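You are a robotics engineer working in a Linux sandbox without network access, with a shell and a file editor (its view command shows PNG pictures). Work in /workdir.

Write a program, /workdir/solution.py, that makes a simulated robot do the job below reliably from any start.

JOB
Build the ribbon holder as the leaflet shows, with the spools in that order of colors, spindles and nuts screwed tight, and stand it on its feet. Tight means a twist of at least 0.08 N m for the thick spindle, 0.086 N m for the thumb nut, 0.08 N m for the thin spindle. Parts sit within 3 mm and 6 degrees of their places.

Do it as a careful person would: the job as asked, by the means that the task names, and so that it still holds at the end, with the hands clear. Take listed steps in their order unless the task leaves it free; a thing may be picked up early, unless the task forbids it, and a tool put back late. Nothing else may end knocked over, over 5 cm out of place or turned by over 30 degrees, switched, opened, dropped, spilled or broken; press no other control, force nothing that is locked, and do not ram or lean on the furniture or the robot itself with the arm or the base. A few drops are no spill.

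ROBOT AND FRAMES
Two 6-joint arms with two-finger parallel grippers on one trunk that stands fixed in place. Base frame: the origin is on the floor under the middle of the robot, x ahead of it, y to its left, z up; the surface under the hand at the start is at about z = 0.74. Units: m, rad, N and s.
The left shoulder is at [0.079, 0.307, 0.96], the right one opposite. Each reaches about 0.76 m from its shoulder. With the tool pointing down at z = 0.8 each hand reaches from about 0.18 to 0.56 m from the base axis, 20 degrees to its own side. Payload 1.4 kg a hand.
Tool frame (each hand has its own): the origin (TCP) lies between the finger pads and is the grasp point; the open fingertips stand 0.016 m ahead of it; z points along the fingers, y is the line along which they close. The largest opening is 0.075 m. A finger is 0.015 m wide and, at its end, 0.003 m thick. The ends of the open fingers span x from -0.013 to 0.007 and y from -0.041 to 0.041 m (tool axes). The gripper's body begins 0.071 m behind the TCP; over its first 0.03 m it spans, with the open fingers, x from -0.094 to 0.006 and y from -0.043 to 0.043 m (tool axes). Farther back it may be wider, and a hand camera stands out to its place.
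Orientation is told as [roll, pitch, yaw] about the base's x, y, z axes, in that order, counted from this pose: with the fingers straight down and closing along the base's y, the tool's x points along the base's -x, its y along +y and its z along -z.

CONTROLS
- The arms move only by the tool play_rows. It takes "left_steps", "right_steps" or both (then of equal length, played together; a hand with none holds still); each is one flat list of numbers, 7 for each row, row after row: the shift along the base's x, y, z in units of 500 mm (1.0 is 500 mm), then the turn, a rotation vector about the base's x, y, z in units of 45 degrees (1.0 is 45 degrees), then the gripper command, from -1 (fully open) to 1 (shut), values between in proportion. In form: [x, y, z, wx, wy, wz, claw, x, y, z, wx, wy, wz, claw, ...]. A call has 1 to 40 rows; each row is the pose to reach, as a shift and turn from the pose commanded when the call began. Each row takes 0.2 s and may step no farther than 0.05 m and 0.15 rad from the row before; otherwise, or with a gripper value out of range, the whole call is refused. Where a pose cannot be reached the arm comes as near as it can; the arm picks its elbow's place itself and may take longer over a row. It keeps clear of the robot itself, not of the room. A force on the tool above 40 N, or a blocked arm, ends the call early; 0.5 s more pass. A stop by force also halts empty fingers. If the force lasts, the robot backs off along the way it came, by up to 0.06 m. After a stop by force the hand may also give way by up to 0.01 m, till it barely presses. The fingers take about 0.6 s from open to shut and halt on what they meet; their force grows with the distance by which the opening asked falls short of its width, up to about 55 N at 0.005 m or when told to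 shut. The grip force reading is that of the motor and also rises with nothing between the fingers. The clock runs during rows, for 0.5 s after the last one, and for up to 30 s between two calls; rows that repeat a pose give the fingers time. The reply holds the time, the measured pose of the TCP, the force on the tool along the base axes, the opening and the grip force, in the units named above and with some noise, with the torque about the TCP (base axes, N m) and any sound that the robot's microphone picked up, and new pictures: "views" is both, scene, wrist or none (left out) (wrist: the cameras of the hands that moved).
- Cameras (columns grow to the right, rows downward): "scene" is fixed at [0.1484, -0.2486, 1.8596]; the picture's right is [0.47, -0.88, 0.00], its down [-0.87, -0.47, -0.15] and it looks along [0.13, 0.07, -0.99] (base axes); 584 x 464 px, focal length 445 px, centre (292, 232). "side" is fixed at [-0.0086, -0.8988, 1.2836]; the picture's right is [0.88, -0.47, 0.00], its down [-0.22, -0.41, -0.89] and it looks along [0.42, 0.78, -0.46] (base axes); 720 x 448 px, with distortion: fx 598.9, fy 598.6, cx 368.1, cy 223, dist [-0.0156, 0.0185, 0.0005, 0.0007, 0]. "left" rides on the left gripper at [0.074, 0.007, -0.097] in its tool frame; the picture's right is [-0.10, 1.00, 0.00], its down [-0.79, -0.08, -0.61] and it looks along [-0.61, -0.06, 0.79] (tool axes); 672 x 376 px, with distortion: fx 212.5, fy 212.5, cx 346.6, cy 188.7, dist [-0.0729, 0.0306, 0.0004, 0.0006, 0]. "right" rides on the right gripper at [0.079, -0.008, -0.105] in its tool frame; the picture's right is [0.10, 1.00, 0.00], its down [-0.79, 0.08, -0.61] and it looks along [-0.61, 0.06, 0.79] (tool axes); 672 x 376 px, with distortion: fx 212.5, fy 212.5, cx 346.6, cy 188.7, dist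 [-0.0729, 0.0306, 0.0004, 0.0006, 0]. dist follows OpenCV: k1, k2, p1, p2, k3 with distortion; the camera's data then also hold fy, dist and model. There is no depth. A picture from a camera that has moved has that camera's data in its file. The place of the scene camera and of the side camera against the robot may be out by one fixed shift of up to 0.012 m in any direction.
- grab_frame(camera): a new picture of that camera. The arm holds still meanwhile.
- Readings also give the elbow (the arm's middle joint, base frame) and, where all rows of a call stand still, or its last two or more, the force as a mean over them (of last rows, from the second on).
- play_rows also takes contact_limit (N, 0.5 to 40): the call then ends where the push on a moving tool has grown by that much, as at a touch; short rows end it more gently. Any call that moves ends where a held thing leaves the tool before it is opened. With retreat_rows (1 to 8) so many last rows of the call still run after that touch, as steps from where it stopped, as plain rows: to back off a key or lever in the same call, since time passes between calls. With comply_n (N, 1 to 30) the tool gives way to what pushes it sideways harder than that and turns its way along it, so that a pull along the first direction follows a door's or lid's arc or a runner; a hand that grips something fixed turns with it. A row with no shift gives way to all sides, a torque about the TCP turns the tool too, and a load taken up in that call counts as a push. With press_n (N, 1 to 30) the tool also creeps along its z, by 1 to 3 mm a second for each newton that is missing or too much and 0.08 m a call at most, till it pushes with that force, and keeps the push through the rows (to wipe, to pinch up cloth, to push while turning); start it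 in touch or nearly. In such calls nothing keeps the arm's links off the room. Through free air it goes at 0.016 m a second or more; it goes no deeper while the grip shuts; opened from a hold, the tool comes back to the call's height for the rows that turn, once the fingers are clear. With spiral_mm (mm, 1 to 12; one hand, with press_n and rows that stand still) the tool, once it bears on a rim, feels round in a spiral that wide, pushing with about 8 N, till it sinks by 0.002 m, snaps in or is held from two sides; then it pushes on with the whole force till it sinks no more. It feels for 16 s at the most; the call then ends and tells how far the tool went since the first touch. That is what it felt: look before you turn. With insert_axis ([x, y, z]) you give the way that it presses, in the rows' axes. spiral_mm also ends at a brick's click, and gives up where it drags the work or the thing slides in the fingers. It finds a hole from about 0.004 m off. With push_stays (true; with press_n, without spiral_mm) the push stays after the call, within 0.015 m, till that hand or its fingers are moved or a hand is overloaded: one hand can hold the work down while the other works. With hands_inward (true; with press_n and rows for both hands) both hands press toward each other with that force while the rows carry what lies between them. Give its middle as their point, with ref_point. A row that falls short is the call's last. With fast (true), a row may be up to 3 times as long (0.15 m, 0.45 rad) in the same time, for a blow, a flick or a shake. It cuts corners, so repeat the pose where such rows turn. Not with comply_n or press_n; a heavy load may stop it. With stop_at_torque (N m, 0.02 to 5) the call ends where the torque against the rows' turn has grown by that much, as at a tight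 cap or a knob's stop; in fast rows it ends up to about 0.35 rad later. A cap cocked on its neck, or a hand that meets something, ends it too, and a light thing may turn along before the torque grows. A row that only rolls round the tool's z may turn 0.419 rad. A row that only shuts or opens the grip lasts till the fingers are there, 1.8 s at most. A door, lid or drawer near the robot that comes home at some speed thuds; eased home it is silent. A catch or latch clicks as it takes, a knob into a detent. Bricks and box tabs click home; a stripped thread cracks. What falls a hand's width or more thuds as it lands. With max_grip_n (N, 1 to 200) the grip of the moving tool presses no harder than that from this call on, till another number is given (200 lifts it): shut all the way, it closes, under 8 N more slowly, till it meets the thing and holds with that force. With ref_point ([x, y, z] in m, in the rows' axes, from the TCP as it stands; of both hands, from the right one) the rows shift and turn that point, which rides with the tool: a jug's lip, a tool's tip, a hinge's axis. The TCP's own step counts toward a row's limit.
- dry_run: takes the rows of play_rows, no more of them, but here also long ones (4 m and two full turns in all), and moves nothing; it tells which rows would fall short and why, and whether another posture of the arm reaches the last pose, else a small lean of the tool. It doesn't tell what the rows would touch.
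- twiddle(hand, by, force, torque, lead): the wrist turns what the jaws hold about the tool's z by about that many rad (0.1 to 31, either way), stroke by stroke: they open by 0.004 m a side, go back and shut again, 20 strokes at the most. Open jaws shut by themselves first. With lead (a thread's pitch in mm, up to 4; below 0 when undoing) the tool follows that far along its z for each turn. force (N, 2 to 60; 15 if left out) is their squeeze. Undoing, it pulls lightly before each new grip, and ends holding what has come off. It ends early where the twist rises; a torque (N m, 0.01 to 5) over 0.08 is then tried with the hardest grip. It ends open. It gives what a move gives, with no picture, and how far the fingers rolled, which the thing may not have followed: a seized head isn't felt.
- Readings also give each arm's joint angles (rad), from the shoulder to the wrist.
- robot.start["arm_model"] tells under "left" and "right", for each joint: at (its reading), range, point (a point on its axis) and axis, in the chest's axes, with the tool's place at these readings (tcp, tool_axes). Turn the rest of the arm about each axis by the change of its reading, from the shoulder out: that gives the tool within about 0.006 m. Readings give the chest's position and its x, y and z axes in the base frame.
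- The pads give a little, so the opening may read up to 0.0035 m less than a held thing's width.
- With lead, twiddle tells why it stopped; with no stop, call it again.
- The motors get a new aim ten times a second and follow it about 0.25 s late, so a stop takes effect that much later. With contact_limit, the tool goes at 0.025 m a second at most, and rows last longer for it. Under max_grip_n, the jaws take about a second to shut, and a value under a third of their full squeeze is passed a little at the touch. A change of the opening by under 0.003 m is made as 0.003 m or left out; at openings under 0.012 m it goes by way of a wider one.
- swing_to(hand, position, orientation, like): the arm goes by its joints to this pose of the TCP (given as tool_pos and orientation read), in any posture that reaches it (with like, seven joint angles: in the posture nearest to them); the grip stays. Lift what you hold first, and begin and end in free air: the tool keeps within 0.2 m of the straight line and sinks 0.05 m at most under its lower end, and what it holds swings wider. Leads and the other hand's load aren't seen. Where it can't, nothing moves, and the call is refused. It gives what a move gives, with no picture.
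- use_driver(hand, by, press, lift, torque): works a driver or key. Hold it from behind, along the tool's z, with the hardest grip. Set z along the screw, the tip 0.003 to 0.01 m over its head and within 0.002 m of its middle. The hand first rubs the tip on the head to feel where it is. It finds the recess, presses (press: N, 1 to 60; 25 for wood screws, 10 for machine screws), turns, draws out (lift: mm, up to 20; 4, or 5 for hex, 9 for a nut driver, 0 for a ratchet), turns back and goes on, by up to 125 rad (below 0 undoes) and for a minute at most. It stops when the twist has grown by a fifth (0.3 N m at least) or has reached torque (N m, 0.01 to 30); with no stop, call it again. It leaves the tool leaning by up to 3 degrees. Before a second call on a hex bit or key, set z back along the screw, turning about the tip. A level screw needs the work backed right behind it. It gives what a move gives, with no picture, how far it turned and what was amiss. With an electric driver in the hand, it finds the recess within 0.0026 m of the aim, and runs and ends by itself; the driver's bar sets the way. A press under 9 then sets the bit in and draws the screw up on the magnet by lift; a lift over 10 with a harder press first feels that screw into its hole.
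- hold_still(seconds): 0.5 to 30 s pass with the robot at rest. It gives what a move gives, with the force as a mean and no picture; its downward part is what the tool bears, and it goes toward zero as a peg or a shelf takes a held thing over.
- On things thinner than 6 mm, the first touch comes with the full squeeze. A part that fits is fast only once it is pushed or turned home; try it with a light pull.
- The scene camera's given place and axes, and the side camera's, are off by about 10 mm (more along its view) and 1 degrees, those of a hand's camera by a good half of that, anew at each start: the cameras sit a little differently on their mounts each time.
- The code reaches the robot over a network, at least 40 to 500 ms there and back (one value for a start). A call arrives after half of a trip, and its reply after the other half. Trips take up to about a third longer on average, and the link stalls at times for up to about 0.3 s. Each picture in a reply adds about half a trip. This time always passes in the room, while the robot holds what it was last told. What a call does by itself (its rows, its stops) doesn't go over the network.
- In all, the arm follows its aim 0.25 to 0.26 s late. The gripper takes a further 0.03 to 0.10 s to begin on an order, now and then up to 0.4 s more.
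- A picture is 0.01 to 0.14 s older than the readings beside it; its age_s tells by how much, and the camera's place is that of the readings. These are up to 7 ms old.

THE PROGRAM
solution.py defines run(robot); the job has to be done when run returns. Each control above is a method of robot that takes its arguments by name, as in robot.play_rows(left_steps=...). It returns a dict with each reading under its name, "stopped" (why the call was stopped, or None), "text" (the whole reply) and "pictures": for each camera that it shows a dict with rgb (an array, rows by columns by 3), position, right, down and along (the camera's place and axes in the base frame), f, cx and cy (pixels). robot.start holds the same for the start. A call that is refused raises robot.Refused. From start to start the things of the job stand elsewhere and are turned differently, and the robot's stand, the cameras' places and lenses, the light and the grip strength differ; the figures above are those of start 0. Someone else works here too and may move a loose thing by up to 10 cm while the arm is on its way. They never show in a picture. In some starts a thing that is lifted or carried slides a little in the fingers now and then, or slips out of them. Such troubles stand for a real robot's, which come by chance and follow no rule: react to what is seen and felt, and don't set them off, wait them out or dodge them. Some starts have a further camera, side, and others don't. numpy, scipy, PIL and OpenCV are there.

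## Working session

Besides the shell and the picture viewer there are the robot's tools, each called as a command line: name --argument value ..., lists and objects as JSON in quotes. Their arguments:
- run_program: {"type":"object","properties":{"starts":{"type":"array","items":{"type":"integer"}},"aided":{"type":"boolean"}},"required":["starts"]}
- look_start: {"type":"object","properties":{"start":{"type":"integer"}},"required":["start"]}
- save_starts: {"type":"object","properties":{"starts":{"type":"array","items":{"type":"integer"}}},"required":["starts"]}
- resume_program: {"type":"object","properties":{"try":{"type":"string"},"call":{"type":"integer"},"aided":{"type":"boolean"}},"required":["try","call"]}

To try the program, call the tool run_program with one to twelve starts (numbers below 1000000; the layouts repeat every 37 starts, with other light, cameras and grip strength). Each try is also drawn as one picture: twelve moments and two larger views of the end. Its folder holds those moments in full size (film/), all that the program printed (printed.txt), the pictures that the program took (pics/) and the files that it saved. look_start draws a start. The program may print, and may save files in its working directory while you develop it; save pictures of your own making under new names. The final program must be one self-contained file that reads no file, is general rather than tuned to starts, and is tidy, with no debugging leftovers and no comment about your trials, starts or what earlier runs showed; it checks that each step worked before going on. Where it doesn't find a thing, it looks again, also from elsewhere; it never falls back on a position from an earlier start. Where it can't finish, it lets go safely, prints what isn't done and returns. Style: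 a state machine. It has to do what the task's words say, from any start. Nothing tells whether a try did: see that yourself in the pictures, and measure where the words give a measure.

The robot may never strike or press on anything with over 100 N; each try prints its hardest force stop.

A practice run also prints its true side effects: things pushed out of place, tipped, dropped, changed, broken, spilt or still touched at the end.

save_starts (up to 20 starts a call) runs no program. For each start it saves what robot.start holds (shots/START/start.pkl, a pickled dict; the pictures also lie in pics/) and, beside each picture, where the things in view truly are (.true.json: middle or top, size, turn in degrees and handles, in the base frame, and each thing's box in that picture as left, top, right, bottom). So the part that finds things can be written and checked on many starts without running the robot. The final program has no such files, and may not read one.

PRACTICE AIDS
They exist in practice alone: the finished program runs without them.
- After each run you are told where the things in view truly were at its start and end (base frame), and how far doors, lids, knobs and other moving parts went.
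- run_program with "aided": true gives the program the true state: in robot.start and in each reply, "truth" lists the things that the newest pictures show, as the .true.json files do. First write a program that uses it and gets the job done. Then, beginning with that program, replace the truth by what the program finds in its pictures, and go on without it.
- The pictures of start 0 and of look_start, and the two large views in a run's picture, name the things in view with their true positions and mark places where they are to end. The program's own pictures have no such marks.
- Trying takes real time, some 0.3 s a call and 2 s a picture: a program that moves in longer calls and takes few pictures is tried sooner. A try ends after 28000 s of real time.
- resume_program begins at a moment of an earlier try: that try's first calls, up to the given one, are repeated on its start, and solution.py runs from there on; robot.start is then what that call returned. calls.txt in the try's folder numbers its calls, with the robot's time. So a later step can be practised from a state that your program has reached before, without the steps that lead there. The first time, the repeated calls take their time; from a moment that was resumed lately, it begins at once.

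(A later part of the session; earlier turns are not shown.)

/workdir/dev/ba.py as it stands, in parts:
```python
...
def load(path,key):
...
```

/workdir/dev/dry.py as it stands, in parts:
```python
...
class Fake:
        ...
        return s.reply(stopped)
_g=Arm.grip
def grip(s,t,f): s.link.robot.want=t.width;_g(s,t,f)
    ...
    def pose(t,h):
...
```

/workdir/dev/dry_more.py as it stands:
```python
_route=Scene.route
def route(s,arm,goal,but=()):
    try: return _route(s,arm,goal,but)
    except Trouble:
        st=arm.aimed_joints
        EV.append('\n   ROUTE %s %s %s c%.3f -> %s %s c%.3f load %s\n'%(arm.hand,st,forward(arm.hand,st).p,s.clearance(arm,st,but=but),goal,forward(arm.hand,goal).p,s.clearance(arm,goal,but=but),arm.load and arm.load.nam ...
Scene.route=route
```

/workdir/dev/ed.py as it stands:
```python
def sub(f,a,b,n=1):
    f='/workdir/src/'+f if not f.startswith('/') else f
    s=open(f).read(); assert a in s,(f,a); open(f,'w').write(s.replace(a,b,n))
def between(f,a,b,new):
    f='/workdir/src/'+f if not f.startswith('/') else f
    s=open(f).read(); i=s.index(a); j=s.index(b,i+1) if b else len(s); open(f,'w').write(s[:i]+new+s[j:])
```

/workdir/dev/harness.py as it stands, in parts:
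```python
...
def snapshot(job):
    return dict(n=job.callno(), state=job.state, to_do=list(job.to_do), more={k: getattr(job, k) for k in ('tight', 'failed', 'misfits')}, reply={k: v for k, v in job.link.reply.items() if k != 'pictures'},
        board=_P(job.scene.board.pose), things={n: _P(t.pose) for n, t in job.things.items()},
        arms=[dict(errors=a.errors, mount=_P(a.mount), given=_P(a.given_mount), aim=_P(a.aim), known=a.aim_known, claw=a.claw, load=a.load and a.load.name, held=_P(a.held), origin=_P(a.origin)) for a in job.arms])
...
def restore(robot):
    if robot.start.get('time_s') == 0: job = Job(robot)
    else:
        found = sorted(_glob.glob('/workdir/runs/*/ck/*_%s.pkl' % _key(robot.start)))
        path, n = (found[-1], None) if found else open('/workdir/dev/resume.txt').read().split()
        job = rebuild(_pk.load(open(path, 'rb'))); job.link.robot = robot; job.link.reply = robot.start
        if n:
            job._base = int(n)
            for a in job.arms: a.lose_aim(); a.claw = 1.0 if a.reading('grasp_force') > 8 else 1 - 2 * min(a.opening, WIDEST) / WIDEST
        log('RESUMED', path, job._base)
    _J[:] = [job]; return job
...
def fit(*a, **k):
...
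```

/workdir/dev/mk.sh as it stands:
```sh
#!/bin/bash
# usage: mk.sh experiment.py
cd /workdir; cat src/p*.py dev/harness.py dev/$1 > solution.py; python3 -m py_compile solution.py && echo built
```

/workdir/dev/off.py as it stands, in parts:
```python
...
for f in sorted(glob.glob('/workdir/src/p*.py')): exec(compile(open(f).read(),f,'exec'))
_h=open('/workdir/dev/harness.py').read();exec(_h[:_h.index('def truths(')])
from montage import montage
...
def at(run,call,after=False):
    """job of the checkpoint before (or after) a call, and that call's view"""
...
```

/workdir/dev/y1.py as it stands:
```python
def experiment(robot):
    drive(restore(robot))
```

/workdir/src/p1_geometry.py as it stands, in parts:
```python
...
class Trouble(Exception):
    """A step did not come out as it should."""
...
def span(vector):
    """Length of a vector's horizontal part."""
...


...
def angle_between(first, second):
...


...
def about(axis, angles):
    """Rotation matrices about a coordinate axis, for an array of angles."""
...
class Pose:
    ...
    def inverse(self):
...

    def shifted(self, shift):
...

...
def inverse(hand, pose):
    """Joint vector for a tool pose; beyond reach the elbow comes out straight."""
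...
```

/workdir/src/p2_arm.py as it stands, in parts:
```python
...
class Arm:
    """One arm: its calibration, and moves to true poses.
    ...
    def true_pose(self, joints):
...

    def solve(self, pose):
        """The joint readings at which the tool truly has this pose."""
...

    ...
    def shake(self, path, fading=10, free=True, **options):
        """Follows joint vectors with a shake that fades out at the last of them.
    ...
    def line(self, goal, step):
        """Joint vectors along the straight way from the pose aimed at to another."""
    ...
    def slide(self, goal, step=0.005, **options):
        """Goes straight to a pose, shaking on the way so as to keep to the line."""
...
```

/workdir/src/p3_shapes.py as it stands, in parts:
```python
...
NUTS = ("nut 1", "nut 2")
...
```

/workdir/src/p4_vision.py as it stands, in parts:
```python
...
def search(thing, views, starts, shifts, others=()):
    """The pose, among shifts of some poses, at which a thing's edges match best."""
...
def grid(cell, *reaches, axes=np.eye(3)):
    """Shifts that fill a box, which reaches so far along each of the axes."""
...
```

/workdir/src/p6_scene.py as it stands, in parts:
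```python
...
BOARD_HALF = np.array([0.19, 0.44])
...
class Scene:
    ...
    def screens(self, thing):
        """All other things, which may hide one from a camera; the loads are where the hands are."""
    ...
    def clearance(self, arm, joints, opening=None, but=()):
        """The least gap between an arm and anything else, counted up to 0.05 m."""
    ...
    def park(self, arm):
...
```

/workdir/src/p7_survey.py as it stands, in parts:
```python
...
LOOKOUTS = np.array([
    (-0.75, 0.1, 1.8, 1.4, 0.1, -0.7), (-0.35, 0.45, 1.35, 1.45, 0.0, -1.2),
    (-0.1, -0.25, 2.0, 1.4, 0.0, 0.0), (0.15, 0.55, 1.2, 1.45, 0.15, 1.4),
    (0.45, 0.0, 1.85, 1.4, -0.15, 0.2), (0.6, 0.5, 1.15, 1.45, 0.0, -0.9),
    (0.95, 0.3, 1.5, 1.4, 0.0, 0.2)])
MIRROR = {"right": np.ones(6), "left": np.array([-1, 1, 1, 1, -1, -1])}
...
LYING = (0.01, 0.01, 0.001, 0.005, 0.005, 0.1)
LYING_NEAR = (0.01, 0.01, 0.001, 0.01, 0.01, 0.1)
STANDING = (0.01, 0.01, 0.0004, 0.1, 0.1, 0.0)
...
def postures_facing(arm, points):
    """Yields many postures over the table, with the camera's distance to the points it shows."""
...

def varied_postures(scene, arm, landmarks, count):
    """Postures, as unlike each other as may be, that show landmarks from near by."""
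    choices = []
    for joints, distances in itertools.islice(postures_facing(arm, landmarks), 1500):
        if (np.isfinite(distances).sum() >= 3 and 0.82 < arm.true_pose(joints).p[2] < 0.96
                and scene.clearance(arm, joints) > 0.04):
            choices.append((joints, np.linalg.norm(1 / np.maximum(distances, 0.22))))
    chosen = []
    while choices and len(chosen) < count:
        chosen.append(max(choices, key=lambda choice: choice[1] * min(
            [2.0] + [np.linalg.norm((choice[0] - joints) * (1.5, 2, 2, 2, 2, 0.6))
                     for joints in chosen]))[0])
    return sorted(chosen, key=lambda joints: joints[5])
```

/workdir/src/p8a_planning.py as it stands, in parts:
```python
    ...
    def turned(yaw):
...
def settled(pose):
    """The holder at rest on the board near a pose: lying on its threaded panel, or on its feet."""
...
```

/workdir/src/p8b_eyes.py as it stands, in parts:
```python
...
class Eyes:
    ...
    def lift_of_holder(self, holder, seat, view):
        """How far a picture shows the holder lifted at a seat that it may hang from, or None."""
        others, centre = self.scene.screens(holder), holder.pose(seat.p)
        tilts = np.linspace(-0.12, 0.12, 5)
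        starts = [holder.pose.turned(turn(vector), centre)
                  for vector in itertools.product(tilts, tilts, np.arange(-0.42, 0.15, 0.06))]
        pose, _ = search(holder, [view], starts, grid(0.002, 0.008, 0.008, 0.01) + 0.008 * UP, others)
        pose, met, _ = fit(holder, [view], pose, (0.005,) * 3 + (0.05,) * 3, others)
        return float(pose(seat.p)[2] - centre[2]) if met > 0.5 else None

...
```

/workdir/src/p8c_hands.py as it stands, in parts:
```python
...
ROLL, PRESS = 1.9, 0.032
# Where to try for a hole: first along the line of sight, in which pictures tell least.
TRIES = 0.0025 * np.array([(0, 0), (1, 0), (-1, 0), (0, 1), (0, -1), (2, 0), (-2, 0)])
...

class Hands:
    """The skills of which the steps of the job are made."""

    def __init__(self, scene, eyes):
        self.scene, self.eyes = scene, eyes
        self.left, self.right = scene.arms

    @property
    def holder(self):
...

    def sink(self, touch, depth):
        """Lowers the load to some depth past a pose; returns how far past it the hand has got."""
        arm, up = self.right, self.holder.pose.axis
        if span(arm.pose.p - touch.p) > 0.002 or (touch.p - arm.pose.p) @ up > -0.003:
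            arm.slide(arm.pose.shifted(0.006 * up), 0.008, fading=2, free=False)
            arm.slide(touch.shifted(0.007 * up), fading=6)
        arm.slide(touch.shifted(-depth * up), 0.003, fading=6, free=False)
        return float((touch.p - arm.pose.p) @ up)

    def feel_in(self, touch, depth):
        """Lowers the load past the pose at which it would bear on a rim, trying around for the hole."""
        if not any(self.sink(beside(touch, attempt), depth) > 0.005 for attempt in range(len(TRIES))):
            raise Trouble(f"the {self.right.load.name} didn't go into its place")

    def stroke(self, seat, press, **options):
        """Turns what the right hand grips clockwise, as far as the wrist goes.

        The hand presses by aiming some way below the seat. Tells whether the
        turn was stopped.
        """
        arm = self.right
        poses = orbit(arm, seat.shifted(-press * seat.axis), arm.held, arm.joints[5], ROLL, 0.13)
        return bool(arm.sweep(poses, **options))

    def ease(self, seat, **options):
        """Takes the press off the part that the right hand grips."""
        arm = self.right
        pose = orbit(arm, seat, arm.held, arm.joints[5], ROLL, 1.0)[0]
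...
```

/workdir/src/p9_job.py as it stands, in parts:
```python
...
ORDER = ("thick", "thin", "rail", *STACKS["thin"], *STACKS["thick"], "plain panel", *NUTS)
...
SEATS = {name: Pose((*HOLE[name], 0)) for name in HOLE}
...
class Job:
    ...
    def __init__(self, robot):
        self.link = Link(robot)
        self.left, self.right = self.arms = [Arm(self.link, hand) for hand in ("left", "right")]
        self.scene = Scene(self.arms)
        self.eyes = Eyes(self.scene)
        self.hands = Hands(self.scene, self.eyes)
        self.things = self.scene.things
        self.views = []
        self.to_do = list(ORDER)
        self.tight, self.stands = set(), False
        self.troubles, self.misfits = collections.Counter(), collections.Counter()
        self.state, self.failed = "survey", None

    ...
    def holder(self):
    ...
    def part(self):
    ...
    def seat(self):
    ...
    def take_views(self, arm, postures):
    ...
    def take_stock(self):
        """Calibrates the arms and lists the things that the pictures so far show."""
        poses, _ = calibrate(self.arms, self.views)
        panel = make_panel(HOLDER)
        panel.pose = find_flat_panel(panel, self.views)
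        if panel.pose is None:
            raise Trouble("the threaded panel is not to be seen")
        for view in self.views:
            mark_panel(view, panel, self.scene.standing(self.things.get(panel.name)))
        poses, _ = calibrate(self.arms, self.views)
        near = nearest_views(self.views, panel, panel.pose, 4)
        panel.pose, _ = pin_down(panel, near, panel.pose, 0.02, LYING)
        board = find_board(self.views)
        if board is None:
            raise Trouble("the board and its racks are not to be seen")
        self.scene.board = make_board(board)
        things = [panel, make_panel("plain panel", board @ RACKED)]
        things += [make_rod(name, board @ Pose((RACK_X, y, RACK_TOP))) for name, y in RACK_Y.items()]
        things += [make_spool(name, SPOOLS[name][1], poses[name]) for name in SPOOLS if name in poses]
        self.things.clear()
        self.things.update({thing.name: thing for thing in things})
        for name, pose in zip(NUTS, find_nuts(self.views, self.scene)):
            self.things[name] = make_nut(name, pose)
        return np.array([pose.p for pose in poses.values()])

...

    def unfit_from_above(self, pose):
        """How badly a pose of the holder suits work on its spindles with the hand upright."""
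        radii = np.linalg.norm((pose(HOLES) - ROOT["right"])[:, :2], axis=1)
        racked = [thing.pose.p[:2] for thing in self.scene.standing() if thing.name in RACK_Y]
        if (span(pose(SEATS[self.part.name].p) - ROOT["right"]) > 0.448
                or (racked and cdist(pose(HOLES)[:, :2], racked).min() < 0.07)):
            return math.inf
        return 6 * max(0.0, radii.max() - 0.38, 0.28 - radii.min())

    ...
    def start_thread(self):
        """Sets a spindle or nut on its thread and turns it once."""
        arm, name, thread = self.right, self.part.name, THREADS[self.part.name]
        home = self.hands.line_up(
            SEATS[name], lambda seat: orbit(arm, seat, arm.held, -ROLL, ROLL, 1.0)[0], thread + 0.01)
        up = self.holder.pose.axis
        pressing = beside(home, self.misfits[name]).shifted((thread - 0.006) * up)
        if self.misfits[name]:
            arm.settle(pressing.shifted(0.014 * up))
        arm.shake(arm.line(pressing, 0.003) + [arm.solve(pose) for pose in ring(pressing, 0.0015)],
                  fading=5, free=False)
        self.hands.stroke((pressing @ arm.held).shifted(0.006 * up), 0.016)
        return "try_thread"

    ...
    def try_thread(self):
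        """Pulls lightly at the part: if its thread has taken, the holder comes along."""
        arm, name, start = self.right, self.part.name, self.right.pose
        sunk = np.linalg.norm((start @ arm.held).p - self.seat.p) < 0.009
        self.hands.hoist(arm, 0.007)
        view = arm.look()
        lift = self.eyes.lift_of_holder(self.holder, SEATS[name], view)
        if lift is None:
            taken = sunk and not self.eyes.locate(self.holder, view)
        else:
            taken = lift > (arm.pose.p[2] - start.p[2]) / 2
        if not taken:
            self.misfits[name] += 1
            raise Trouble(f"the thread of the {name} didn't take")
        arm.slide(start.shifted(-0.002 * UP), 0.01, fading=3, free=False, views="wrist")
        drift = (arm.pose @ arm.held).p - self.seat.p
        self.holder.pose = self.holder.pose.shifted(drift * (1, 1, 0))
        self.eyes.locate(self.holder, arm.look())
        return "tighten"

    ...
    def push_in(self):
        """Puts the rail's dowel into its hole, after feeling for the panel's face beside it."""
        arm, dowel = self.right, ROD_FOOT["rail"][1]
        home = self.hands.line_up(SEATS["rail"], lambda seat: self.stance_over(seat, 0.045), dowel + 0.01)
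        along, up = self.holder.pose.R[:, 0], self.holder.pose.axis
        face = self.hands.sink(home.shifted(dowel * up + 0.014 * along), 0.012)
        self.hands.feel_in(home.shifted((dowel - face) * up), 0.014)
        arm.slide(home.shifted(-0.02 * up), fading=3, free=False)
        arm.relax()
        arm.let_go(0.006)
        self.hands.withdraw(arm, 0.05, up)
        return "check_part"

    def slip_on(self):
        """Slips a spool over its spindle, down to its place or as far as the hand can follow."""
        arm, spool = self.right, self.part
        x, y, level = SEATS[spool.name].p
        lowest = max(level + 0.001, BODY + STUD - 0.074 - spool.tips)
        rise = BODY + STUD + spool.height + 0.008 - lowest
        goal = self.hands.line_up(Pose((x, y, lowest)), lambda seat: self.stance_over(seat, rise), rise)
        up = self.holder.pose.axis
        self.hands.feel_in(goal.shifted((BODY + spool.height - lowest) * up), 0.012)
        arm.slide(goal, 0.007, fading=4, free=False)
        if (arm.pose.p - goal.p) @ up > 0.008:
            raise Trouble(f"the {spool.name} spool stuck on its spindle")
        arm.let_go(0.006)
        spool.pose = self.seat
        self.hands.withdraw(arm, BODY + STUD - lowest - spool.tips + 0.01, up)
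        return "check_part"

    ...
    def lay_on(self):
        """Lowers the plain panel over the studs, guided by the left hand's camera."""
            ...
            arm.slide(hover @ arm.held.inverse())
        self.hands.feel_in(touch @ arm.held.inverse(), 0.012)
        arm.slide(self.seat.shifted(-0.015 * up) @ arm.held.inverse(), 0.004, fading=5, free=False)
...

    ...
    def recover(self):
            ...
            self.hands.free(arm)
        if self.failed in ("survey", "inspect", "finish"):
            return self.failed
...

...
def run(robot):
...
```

resume_program --try "029_start11" --call 504 --aided true

```text
start 11: the program ran to its end; ended at 1848 s after 140 calls; force stops 0; side effects: ribbon nut1 is still touched; picture: runs/032_start11/film.png
truly, at the start (base frame, m): threaded end panel middle [0.417, -0.192, 0.755], turned -88.0 degrees; broad ribbon spool middle [0.498, 0.033, 0.765], turned -7.0 degrees; broad ribbon spool middle [0.311, -0.156, 0.765], turned -95.0 degrees; broad ribbon spool middle [0.548, 0.128, 0.765], turned 19.0 degrees; narrow ribbon spool middle [0.568, -0.186, 0.759], turned -153.0 degrees; narrow ribbon spool middle [0.365, -0.042, 0.759], turned 1.0 degrees; narrow ribbon spool middle [0.496, 0.211, 0.759], turned 15.0 degrees; narrow ribbon spool middle [0.259, 0.084, 0.759], turned -53.0 degrees; narrow ribbon spool middle [0.272, -0.014, 0.759], turned -34.0 degrees; cross rail middle [0.322, -0.557, 0.815], turned -88.0 degrees; plain end panel middle [0.45, -0.491, 0.794], turned -88.0 degrees; thick spindle middle [0.318, -0.457, 0.822], turned -88.0 degrees; thumb nut middle [0.415, -0.545, 0.757], turned 79.0 degrees; thin spindle middle [0.32, -0.507, 0.822],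 turned -88.0 degrees; thumb nut middle [0.286, -0.355, 0.757], turned -173.0 degrees; ribbon holder project board middle [0.432, -0.192, 0.752], turned -88.0 degrees
truly, at the end (base frame, m): threaded end panel middle [0.334, -0.1, 0.755], turned 172.0 degrees; broad ribbon spool middle [0.293, -0.102, 0.777], turned 179.0 degrees; broad ribbon spool middle [0.293, -0.102, 0.81], turned 45.0 degrees; broad ribbon spool middle [0.294, -0.102, 0.843], turned 114.0 degrees; narrow ribbon spool middle [0.373, -0.115, 0.771], turned 91.0 degrees; narrow ribbon spool middle [0.372, -0.115, 0.791], turned -115.0 degrees; narrow ribbon spool middle [0.372, -0.115, 0.811], turned 50.0 degrees; narrow ribbon spool middle [0.372, -0.115, 0.831], turned -130.0 degrees; narrow ribbon spool middle [0.373, -0.114, 0.851], turned -178.0 degrees; cross rail middle [0.339, -0.07, 0.813], turned -112.0 degrees; plain end panel middle [0.334, -0.1, 0.871], turned -9.0 degrees; thick spindle middle [0.293, -0.102, 0.82], turned -50.0 degrees; thumb nut middle [0.415, -0.545, 0.757], turned 79.0 degrees; thin spindle middle [0.373, -0.114, 0.82], turned -108.0 degrees; thumb nut middle [0.385, -0.098, 0.9], turned -54.0 degrees; ribbon holder project board middle [0.432, -0.192, 0.752], turned -88.0 degrees
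```

```bash
cd /workdir; grep -E "RES|Error|Trouble" runs/032_start11/notes.txt
```

```text
RESUMED /workdir/runs/029_start11/ck/0504_start_thread_01358.0_0.284_0.443.pkl 504
RES none (0,0): -1.2 -1.5 z4.9 | (2,0): 0.5 -1.2 z9.8 | (-2,0): -2.0 -1.8 z10.3 | (3.5,0): 3.5 -0.3 z10.5 | (-3.5,0): -3.3 -0.5 z10.3 | (0,3): -0.1 2.1 z10.3 | (0,-3): -0.7 -4.8 z10.5
RES threaded  [344 -92 755] y179.0 t0 | thin spin [ 384 -100  820] y-100.0 t0
RES ring1.5 (0,0): -0.5 -1.4 z4.9 | (2,0): 2.0 -0.7 z10.4 | (-2,0): -1.9 -0.4 z10.3 | (3.5,0): 3.5 -0.3 z10.5 | (-3.5,0): -3.0 -1.1 z10.2 | (0,3): 0.0 2.0 z10.4 | (0,-3): -0.2 -3.1 z7.0
RES threaded  [344 -91 755] y179.0 t0
RES sp5 (0,0): 1.4 -0.4 z10.4 | (2,0): 2.9 0.2 z10.5 | (-2,0): -1.6 -1.0 z7.3 | (3.5,0): 5.2 1.1 z10.4 | (-3.5,0): -2.1 -0.4 z10.4 | (0,3): 1.0 1.9 z10.3 | (0,-3): -0.1 -2.3 z7.2
RES threaded  [344 -91 755] y179.0 t0
RES sp8 (0,0): 1.8 3.1 z7.7 | (2,0): 1.6 0.8 z4.8 | (-2,0): -2.4 0.7 z10.3 | (3.5,0): 2.6 -1.3 z4.7 | (-3.5,0): -3.9 0.1 z5.0 | (0,3): -0.6 7.4 z7.5 | (0,-3): 2.8 -0.8 z7.6
RES threaded  [337 -91 755] y180.0 t0
RES sp8hard (0,0): 0.5 1.9 z5.6 | (2,0): 3.1 3.7 z4.1 | (-2,0): -1.9 0.9 z5.2 | (3.5,0): 2.5 1.4 z4.1 | (-3.5,0): -4.5 -2.3 z5.3 | (0,3): -1.1 4.3 z2.9 | (0,-3): -1.0 -0.8 z2.7
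RES threaded  [ 334 -100  755] y172.0 t0 | thin spin [ 373 -114  820] y-108.0 t0
```

```bash
cd /workdir/dev; cat > /tmp/e3.py <<'E'
import sys; sys.path.insert(0,'/workdir/dev')
from ed import *
between('p8c_hands.py','# Where to try for a hole','class Hands','''

def likeliest_spot(misses):
    """Where best to try for a hole next, counted from where it was seen, after misses at some spots."""
    spots = grid(0.0005, 0.005, 0.005)
    near = np.exp(-0.5 * (cdist(spots, np.reshape(misses, (-1, 3))) / 0.001) ** 2)
    chances = np.exp(-0.5 * (spots ** 2).sum(1) / 0.0018 ** 2) * (1 - 0.85 * near).prod(1)
    return spots[chances.argmax()]


''')
sub('p8c_hands.py','''        self.left, self.right = scene.arms
''','''        self.left, self.right = scene.arms
        self.spots_tried = collections.defaultdict(list)
''')
between('p8c_hands.py','    def sink','    def stroke','''    def sink(self, touch, depth):
        """Lowers the load to some depth past a pose; returns how far past it the hand has got."""
        arm, up = self.right, self.holder.pose.axis
        hover = touch.shifted(0.006 * up)
        if (arm.pose.p - hover.p) @ up < -0.002:
            arm.shake(arm.line(arm.pose.shifted(0.005 * up), 0.005) + [arm.solve(hover)], fading=6)
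        elif span(arm.pose.p - hover.p) > 0.002:
            arm.slide(hover, fading=6)
        arm.slide(touch.shifted(-depth * up), 0.003, fading=6, free=False)
        return float((touch.p - arm.pose.p) @ up)

    def feel_rim(self, touch, depth):
        """Corrects the pose at which the load bears on a rim, by setting it down beside the hole."""
        beside = touch.shifted(0.005 * touch.R[:, 1])
        return touch.shifted(-self.sink(beside, depth) * self.holder.pose.axis)

    def feel_in(self, touch, depth, least):
        """Lowers the load at spot after spot, until it sinks past the pose at which it bears on a rim."""
        arm, tried = self.right, self.spots_tried[self.right.load.name]
        for _ in range(14):
            sunk = self.sink(touch.shifted(likeliest_spot(tried)), depth)
            tried.append((arm.pose.p - touch.p) * (1, 1, 0))
            if sunk > least:
                return
        raise Trouble(f"the {arm.load.name} didn't go into its place")

''')
between('p9_job.py','''        pressing = beside(home''','''        return "try_thread"''','''        touch = home.shifted(thread * up)
        if name == "thick":
            # Its thread begins right at the tip, so there is no drop to be felt.
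            self.hands.feel_in(touch, 0.007, -math.inf)
        else:
            self.hands.feel_in(self.hands.feel_rim(touch, 0.008), 0.007, 0.002)
        found = self.seat.shifted((arm.pose.p - touch.p) * (1, 1, 0))
        self.hands.stroke(found.shifted(thread * up), 0.016)
''')
between('p9_job.py','''        along, up = self.holder.pose.R[:, 0]''','''        arm.slide(home.shifted(-0.02''','''        up = self.holder.pose.axis
        self.hands.feel_in(self.hands.feel_rim(home.shifted(dowel * up), 0.011), 0.01, 0.004)
''')
sub('p9_job.py',"Puts the rail's dowel into its hole, after feeling for the panel's face beside it.","Puts the rail's dowel into its hole.")
sub('p9_job.py',"lowest) * up), 0.012)","lowest) * up), 0.012, 0.005)")
sub('p9_job.py',"arm.held.inverse(), 0.012)","arm.held.inverse(), 0.012, 0.005)")
sub('p9_job.py',"            self.misfits[name] += 1\n","")
sub('p9_job.py',"self.troubles, self.misfits = collections.Counter(), collections.Counter()","self.troubles = collections.Counter()")
sub('/workdir/dev/harness.py',"('tight', 'failed', 'misfits')","('tight', 'failed')")
sub('/workdir/dev/dry.py',"_g=Arm.grip","Hands.feel_rim=lambda s,t,d:t\n_g=Arm.grip")
E
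python3 /tmp/e3.py; cat > tmp.py <<'E'
from off import *
import re
R={}
for run in('031_start11','029_start11','029_start7','029_start32'):
    calls=[int(m[1]) for l in open(f'/workdir/runs/{run}/notes.txt') for m in [re.match(r'\s*\[(\d+)\] locate . threaded',l)] if m]
    for c in calls[::2 if run[:3]=='031' else 4]:
        try: job,v=at(run,c,True)
        except IndexError: continue
        if v is None: continue
        H=job.holder;o=job.scene.screens(H);s=settled(H.pose)
        p,_=search(H,[v],[s.turned(about(2,np.radians(a))) for a in(-8,-4,0,4,8)],grid(.0025,.02,.02),o)
        for k,sp,re_ in(('z1t10',LYING_NEAR,(3,2,1.5,1.5)),('z2t10',(.01,.01,.002,.01,.01,.1),(3,2,1.5,1.5)),('z3t20',(.01,.01,.003,.02,.02,.1),(3,2,1.5,1.5)),('z1t10 r5',LYING_NEAR,(5,3,2,1.5,1.5)),('z2t15 r5',(.01,.01,.002,.015,.015,.1),(5,3,3,2,1.5,1.5))):
            q,_=search(H,[v],[p],grid(.0015,.003,.003),o);q,met,n=fit(H,[v],q,sp,o,reaches=re_);R.setdefault(k,[]).append((met,q.p[2]-.761,np.degrees(angle_between(q.axis,s.axis))))
for k,v in R.items():
    v=np.array(v);print(k,len(v),'met pct',np.percentile(v[:,0],(5,15,30,50)).round(2),'z sd %.1f'%(1e3*v[:,1].std()),'tilt %.2f'%v[:,2].mean())
E
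python3 tmp.py
```

```text
z1t10 47 met pct [0.15 0.63 0.74 0.77] z sd 5.1 tilt 0.51
z2t10 47 met pct [0.14 0.64 0.74 0.77] z sd 5.1 tilt 0.50
z3t20 47 met pct [0.15 0.67 0.75 0.78] z sd 5.2 tilt 0.82
z1t10 r5 47 met pct [0.16 0.67 0.74 0.78] z sd 5.1 tilt 0.55
z2t15 r5 47 met pct [0.16 0.68 0.74 0.8 ] z sd 5.2 tilt 0.75
```

```bash
cd /workdir/dev; cat > /tmp/e4.py <<'E'
import sys; sys.path.insert(0,'/workdir/dev')
from ed import *
sub('p7_survey.py','LYING_NEAR = (0.01, 0.01, 0.001, 0.01, 0.01, 0.1)','LYING_NEAR = (0.01, 0.01, 0.002, 0.015, 0.015, 0.1)')
sub('p8b_eyes.py',"(0.005,) * 3 + (0.05,) * 3, others)\n        return float(pose(seat.p)","(0.005,) * 3 + (0.05,) * 3, others,\n                           reaches=(7, 5, 4, 3, 2, 1.5, 1.5))\n        return float(pose(seat.p)")
between('p7_survey.py','def varied_postures',None,'''def varied_postures(scene, arm, landmarks, count, used):
    """Postures, as unlike each other and those used as may be, that show landmarks from near by."""
    choices = []
    for joints, distances in itertools.islice(postures_facing(arm, landmarks), 1500):
        if (np.isfinite(distances).sum() >= 3 and 0.82 < arm.true_pose(joints).p[2] < 0.96
                and scene.clearance(arm, joints) > 0.04):
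            choices.append((joints, np.linalg.norm(1 / np.maximum(distances, 0.22))))
    chosen = []
    while choices and len(chosen) < count:
        chosen.append(max(choices, key=lambda choice: choice[1] * min(
            [2.0] + [np.linalg.norm((choice[0] - joints) * (1.5, 2, 2, 2, 2, 0.6))
                     for joints in used + chosen]))[0])
    return sorted(chosen, key=lambda joints: joints[5])
''')
between('p9_job.py','''        return np.array([pose.p for pose in poses''','    def unfit_from_above','''        self.landmarks = np.array([pose.p for pose in poses.values()])

    def survey(self):
        """Looks over the table from high up with both arms; a repeat looks from elsewhere."""
        aside = self.troubles[len(self.to_do)] % 3 * np.array([0.08, 0, 0, 0, 0, 0.25])
        for arm in self.arms:
            self.scene.park(arm)
            arm.shake([arm.aimed_joints])
        for arm in self.arms:
            self.take_views(arm, (LOOKOUTS + aside) * MIRROR[arm.hand])
        self.take_stock()
        return "look_closer"

    def look_closer(self):
        """Looks from near by in many postures, which pins the calibration down, until all parts are found."""
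        for arm in self.arms:
            used = [view.joints for view in self.views if view.arm is arm][len(LOOKOUTS):]
            self.take_views(arm, varied_postures(self.scene, arm, self.landmarks, 9, used))
        self.take_stock()
        missing = [name for name in ORDER if name not in self.things]
        if missing:
            self.landmarks = self.scene.board.pose(grid(0.15, *BOARD_HALF))
            raise Trouble("not to be seen: " + ", ".join(missing))
        return "place_holder"

''')
sub('p9_job.py','self.views = []','self.views, self.landmarks = [], None')
sub('p9_job.py','("survey", "inspect", "finish")','("survey", "look_closer", "inspect", "finish")')
E
python3 /tmp/e4.py; cat > tmp.py <<'E'
from off import *
for run,c in(('031_start11',513),('031_start11',594),('031_start11',605),('031_start11',617),('029_start11',513)):
    job,v=at(run,c);f0=fit
    def fit(*a,**k): o=f0(*a,**k);print(o[1:],end=' ');return o
    print(c,job.eyes.lift_of_holder(job.holder,SEATS[job.part.name],v));fit=f0
E
python3 tmp.py; python3 dry.py 11 0; ./mk.sh y1.py
```

```text
513 0.010716017740449502
594 -0.009319901290722243
605 -0.0032014205290510356
617 0.011526309705527371
513 0.009819327060477612
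11 t 1096 calls 448 pics 73 cpu 29 room -0.00 LRL r-lead(0.52,-0.06,-105)  r-lead(0.37,-0.13,-105)  r-lead(0.52,-0.06,-106)  
0 t 1180 calls 477 pics 76 cpu 32 room -0.01  drag-thr(0.40,-0.19) LLLL r-lead(0.52,-0.07,-106)  r-lead(0.37,-0.13,-105)  r-lead(0.52,-0.07,-105)  
built
```

```bash
cd /workdir/dev; python3 - <<'E'
import sys; sys.path.insert(0,'/workdir/dev')
from ed import *
sub('p9_job.py','''        self.hands.stroke(found.shifted(thread * up), 0.016)
        return "try_thread"''','''        self.hands.stroke(found.shifted(thread * up), 0.016)
        if name in NUTS:
            self.hands.ease(found)
            return "tighten"
        return "try_thread"''')
sub('p9_job.py','Sets a spindle or nut on its thread and turns it once.','Sets a spindle or nut on its thread and turns it once; a nut then can\'t fall off.')
E
python3 dry.py 11; ./mk.sh y1.py
```

```text
11 t 1092 calls 446 pics 71 cpu 28 room -0.00 LRL r-lead(0.52,-0.06,-105)  r-lead(0.37,-0.13,-105)  r-lead(0.52,-0.06,-106)  
built
```

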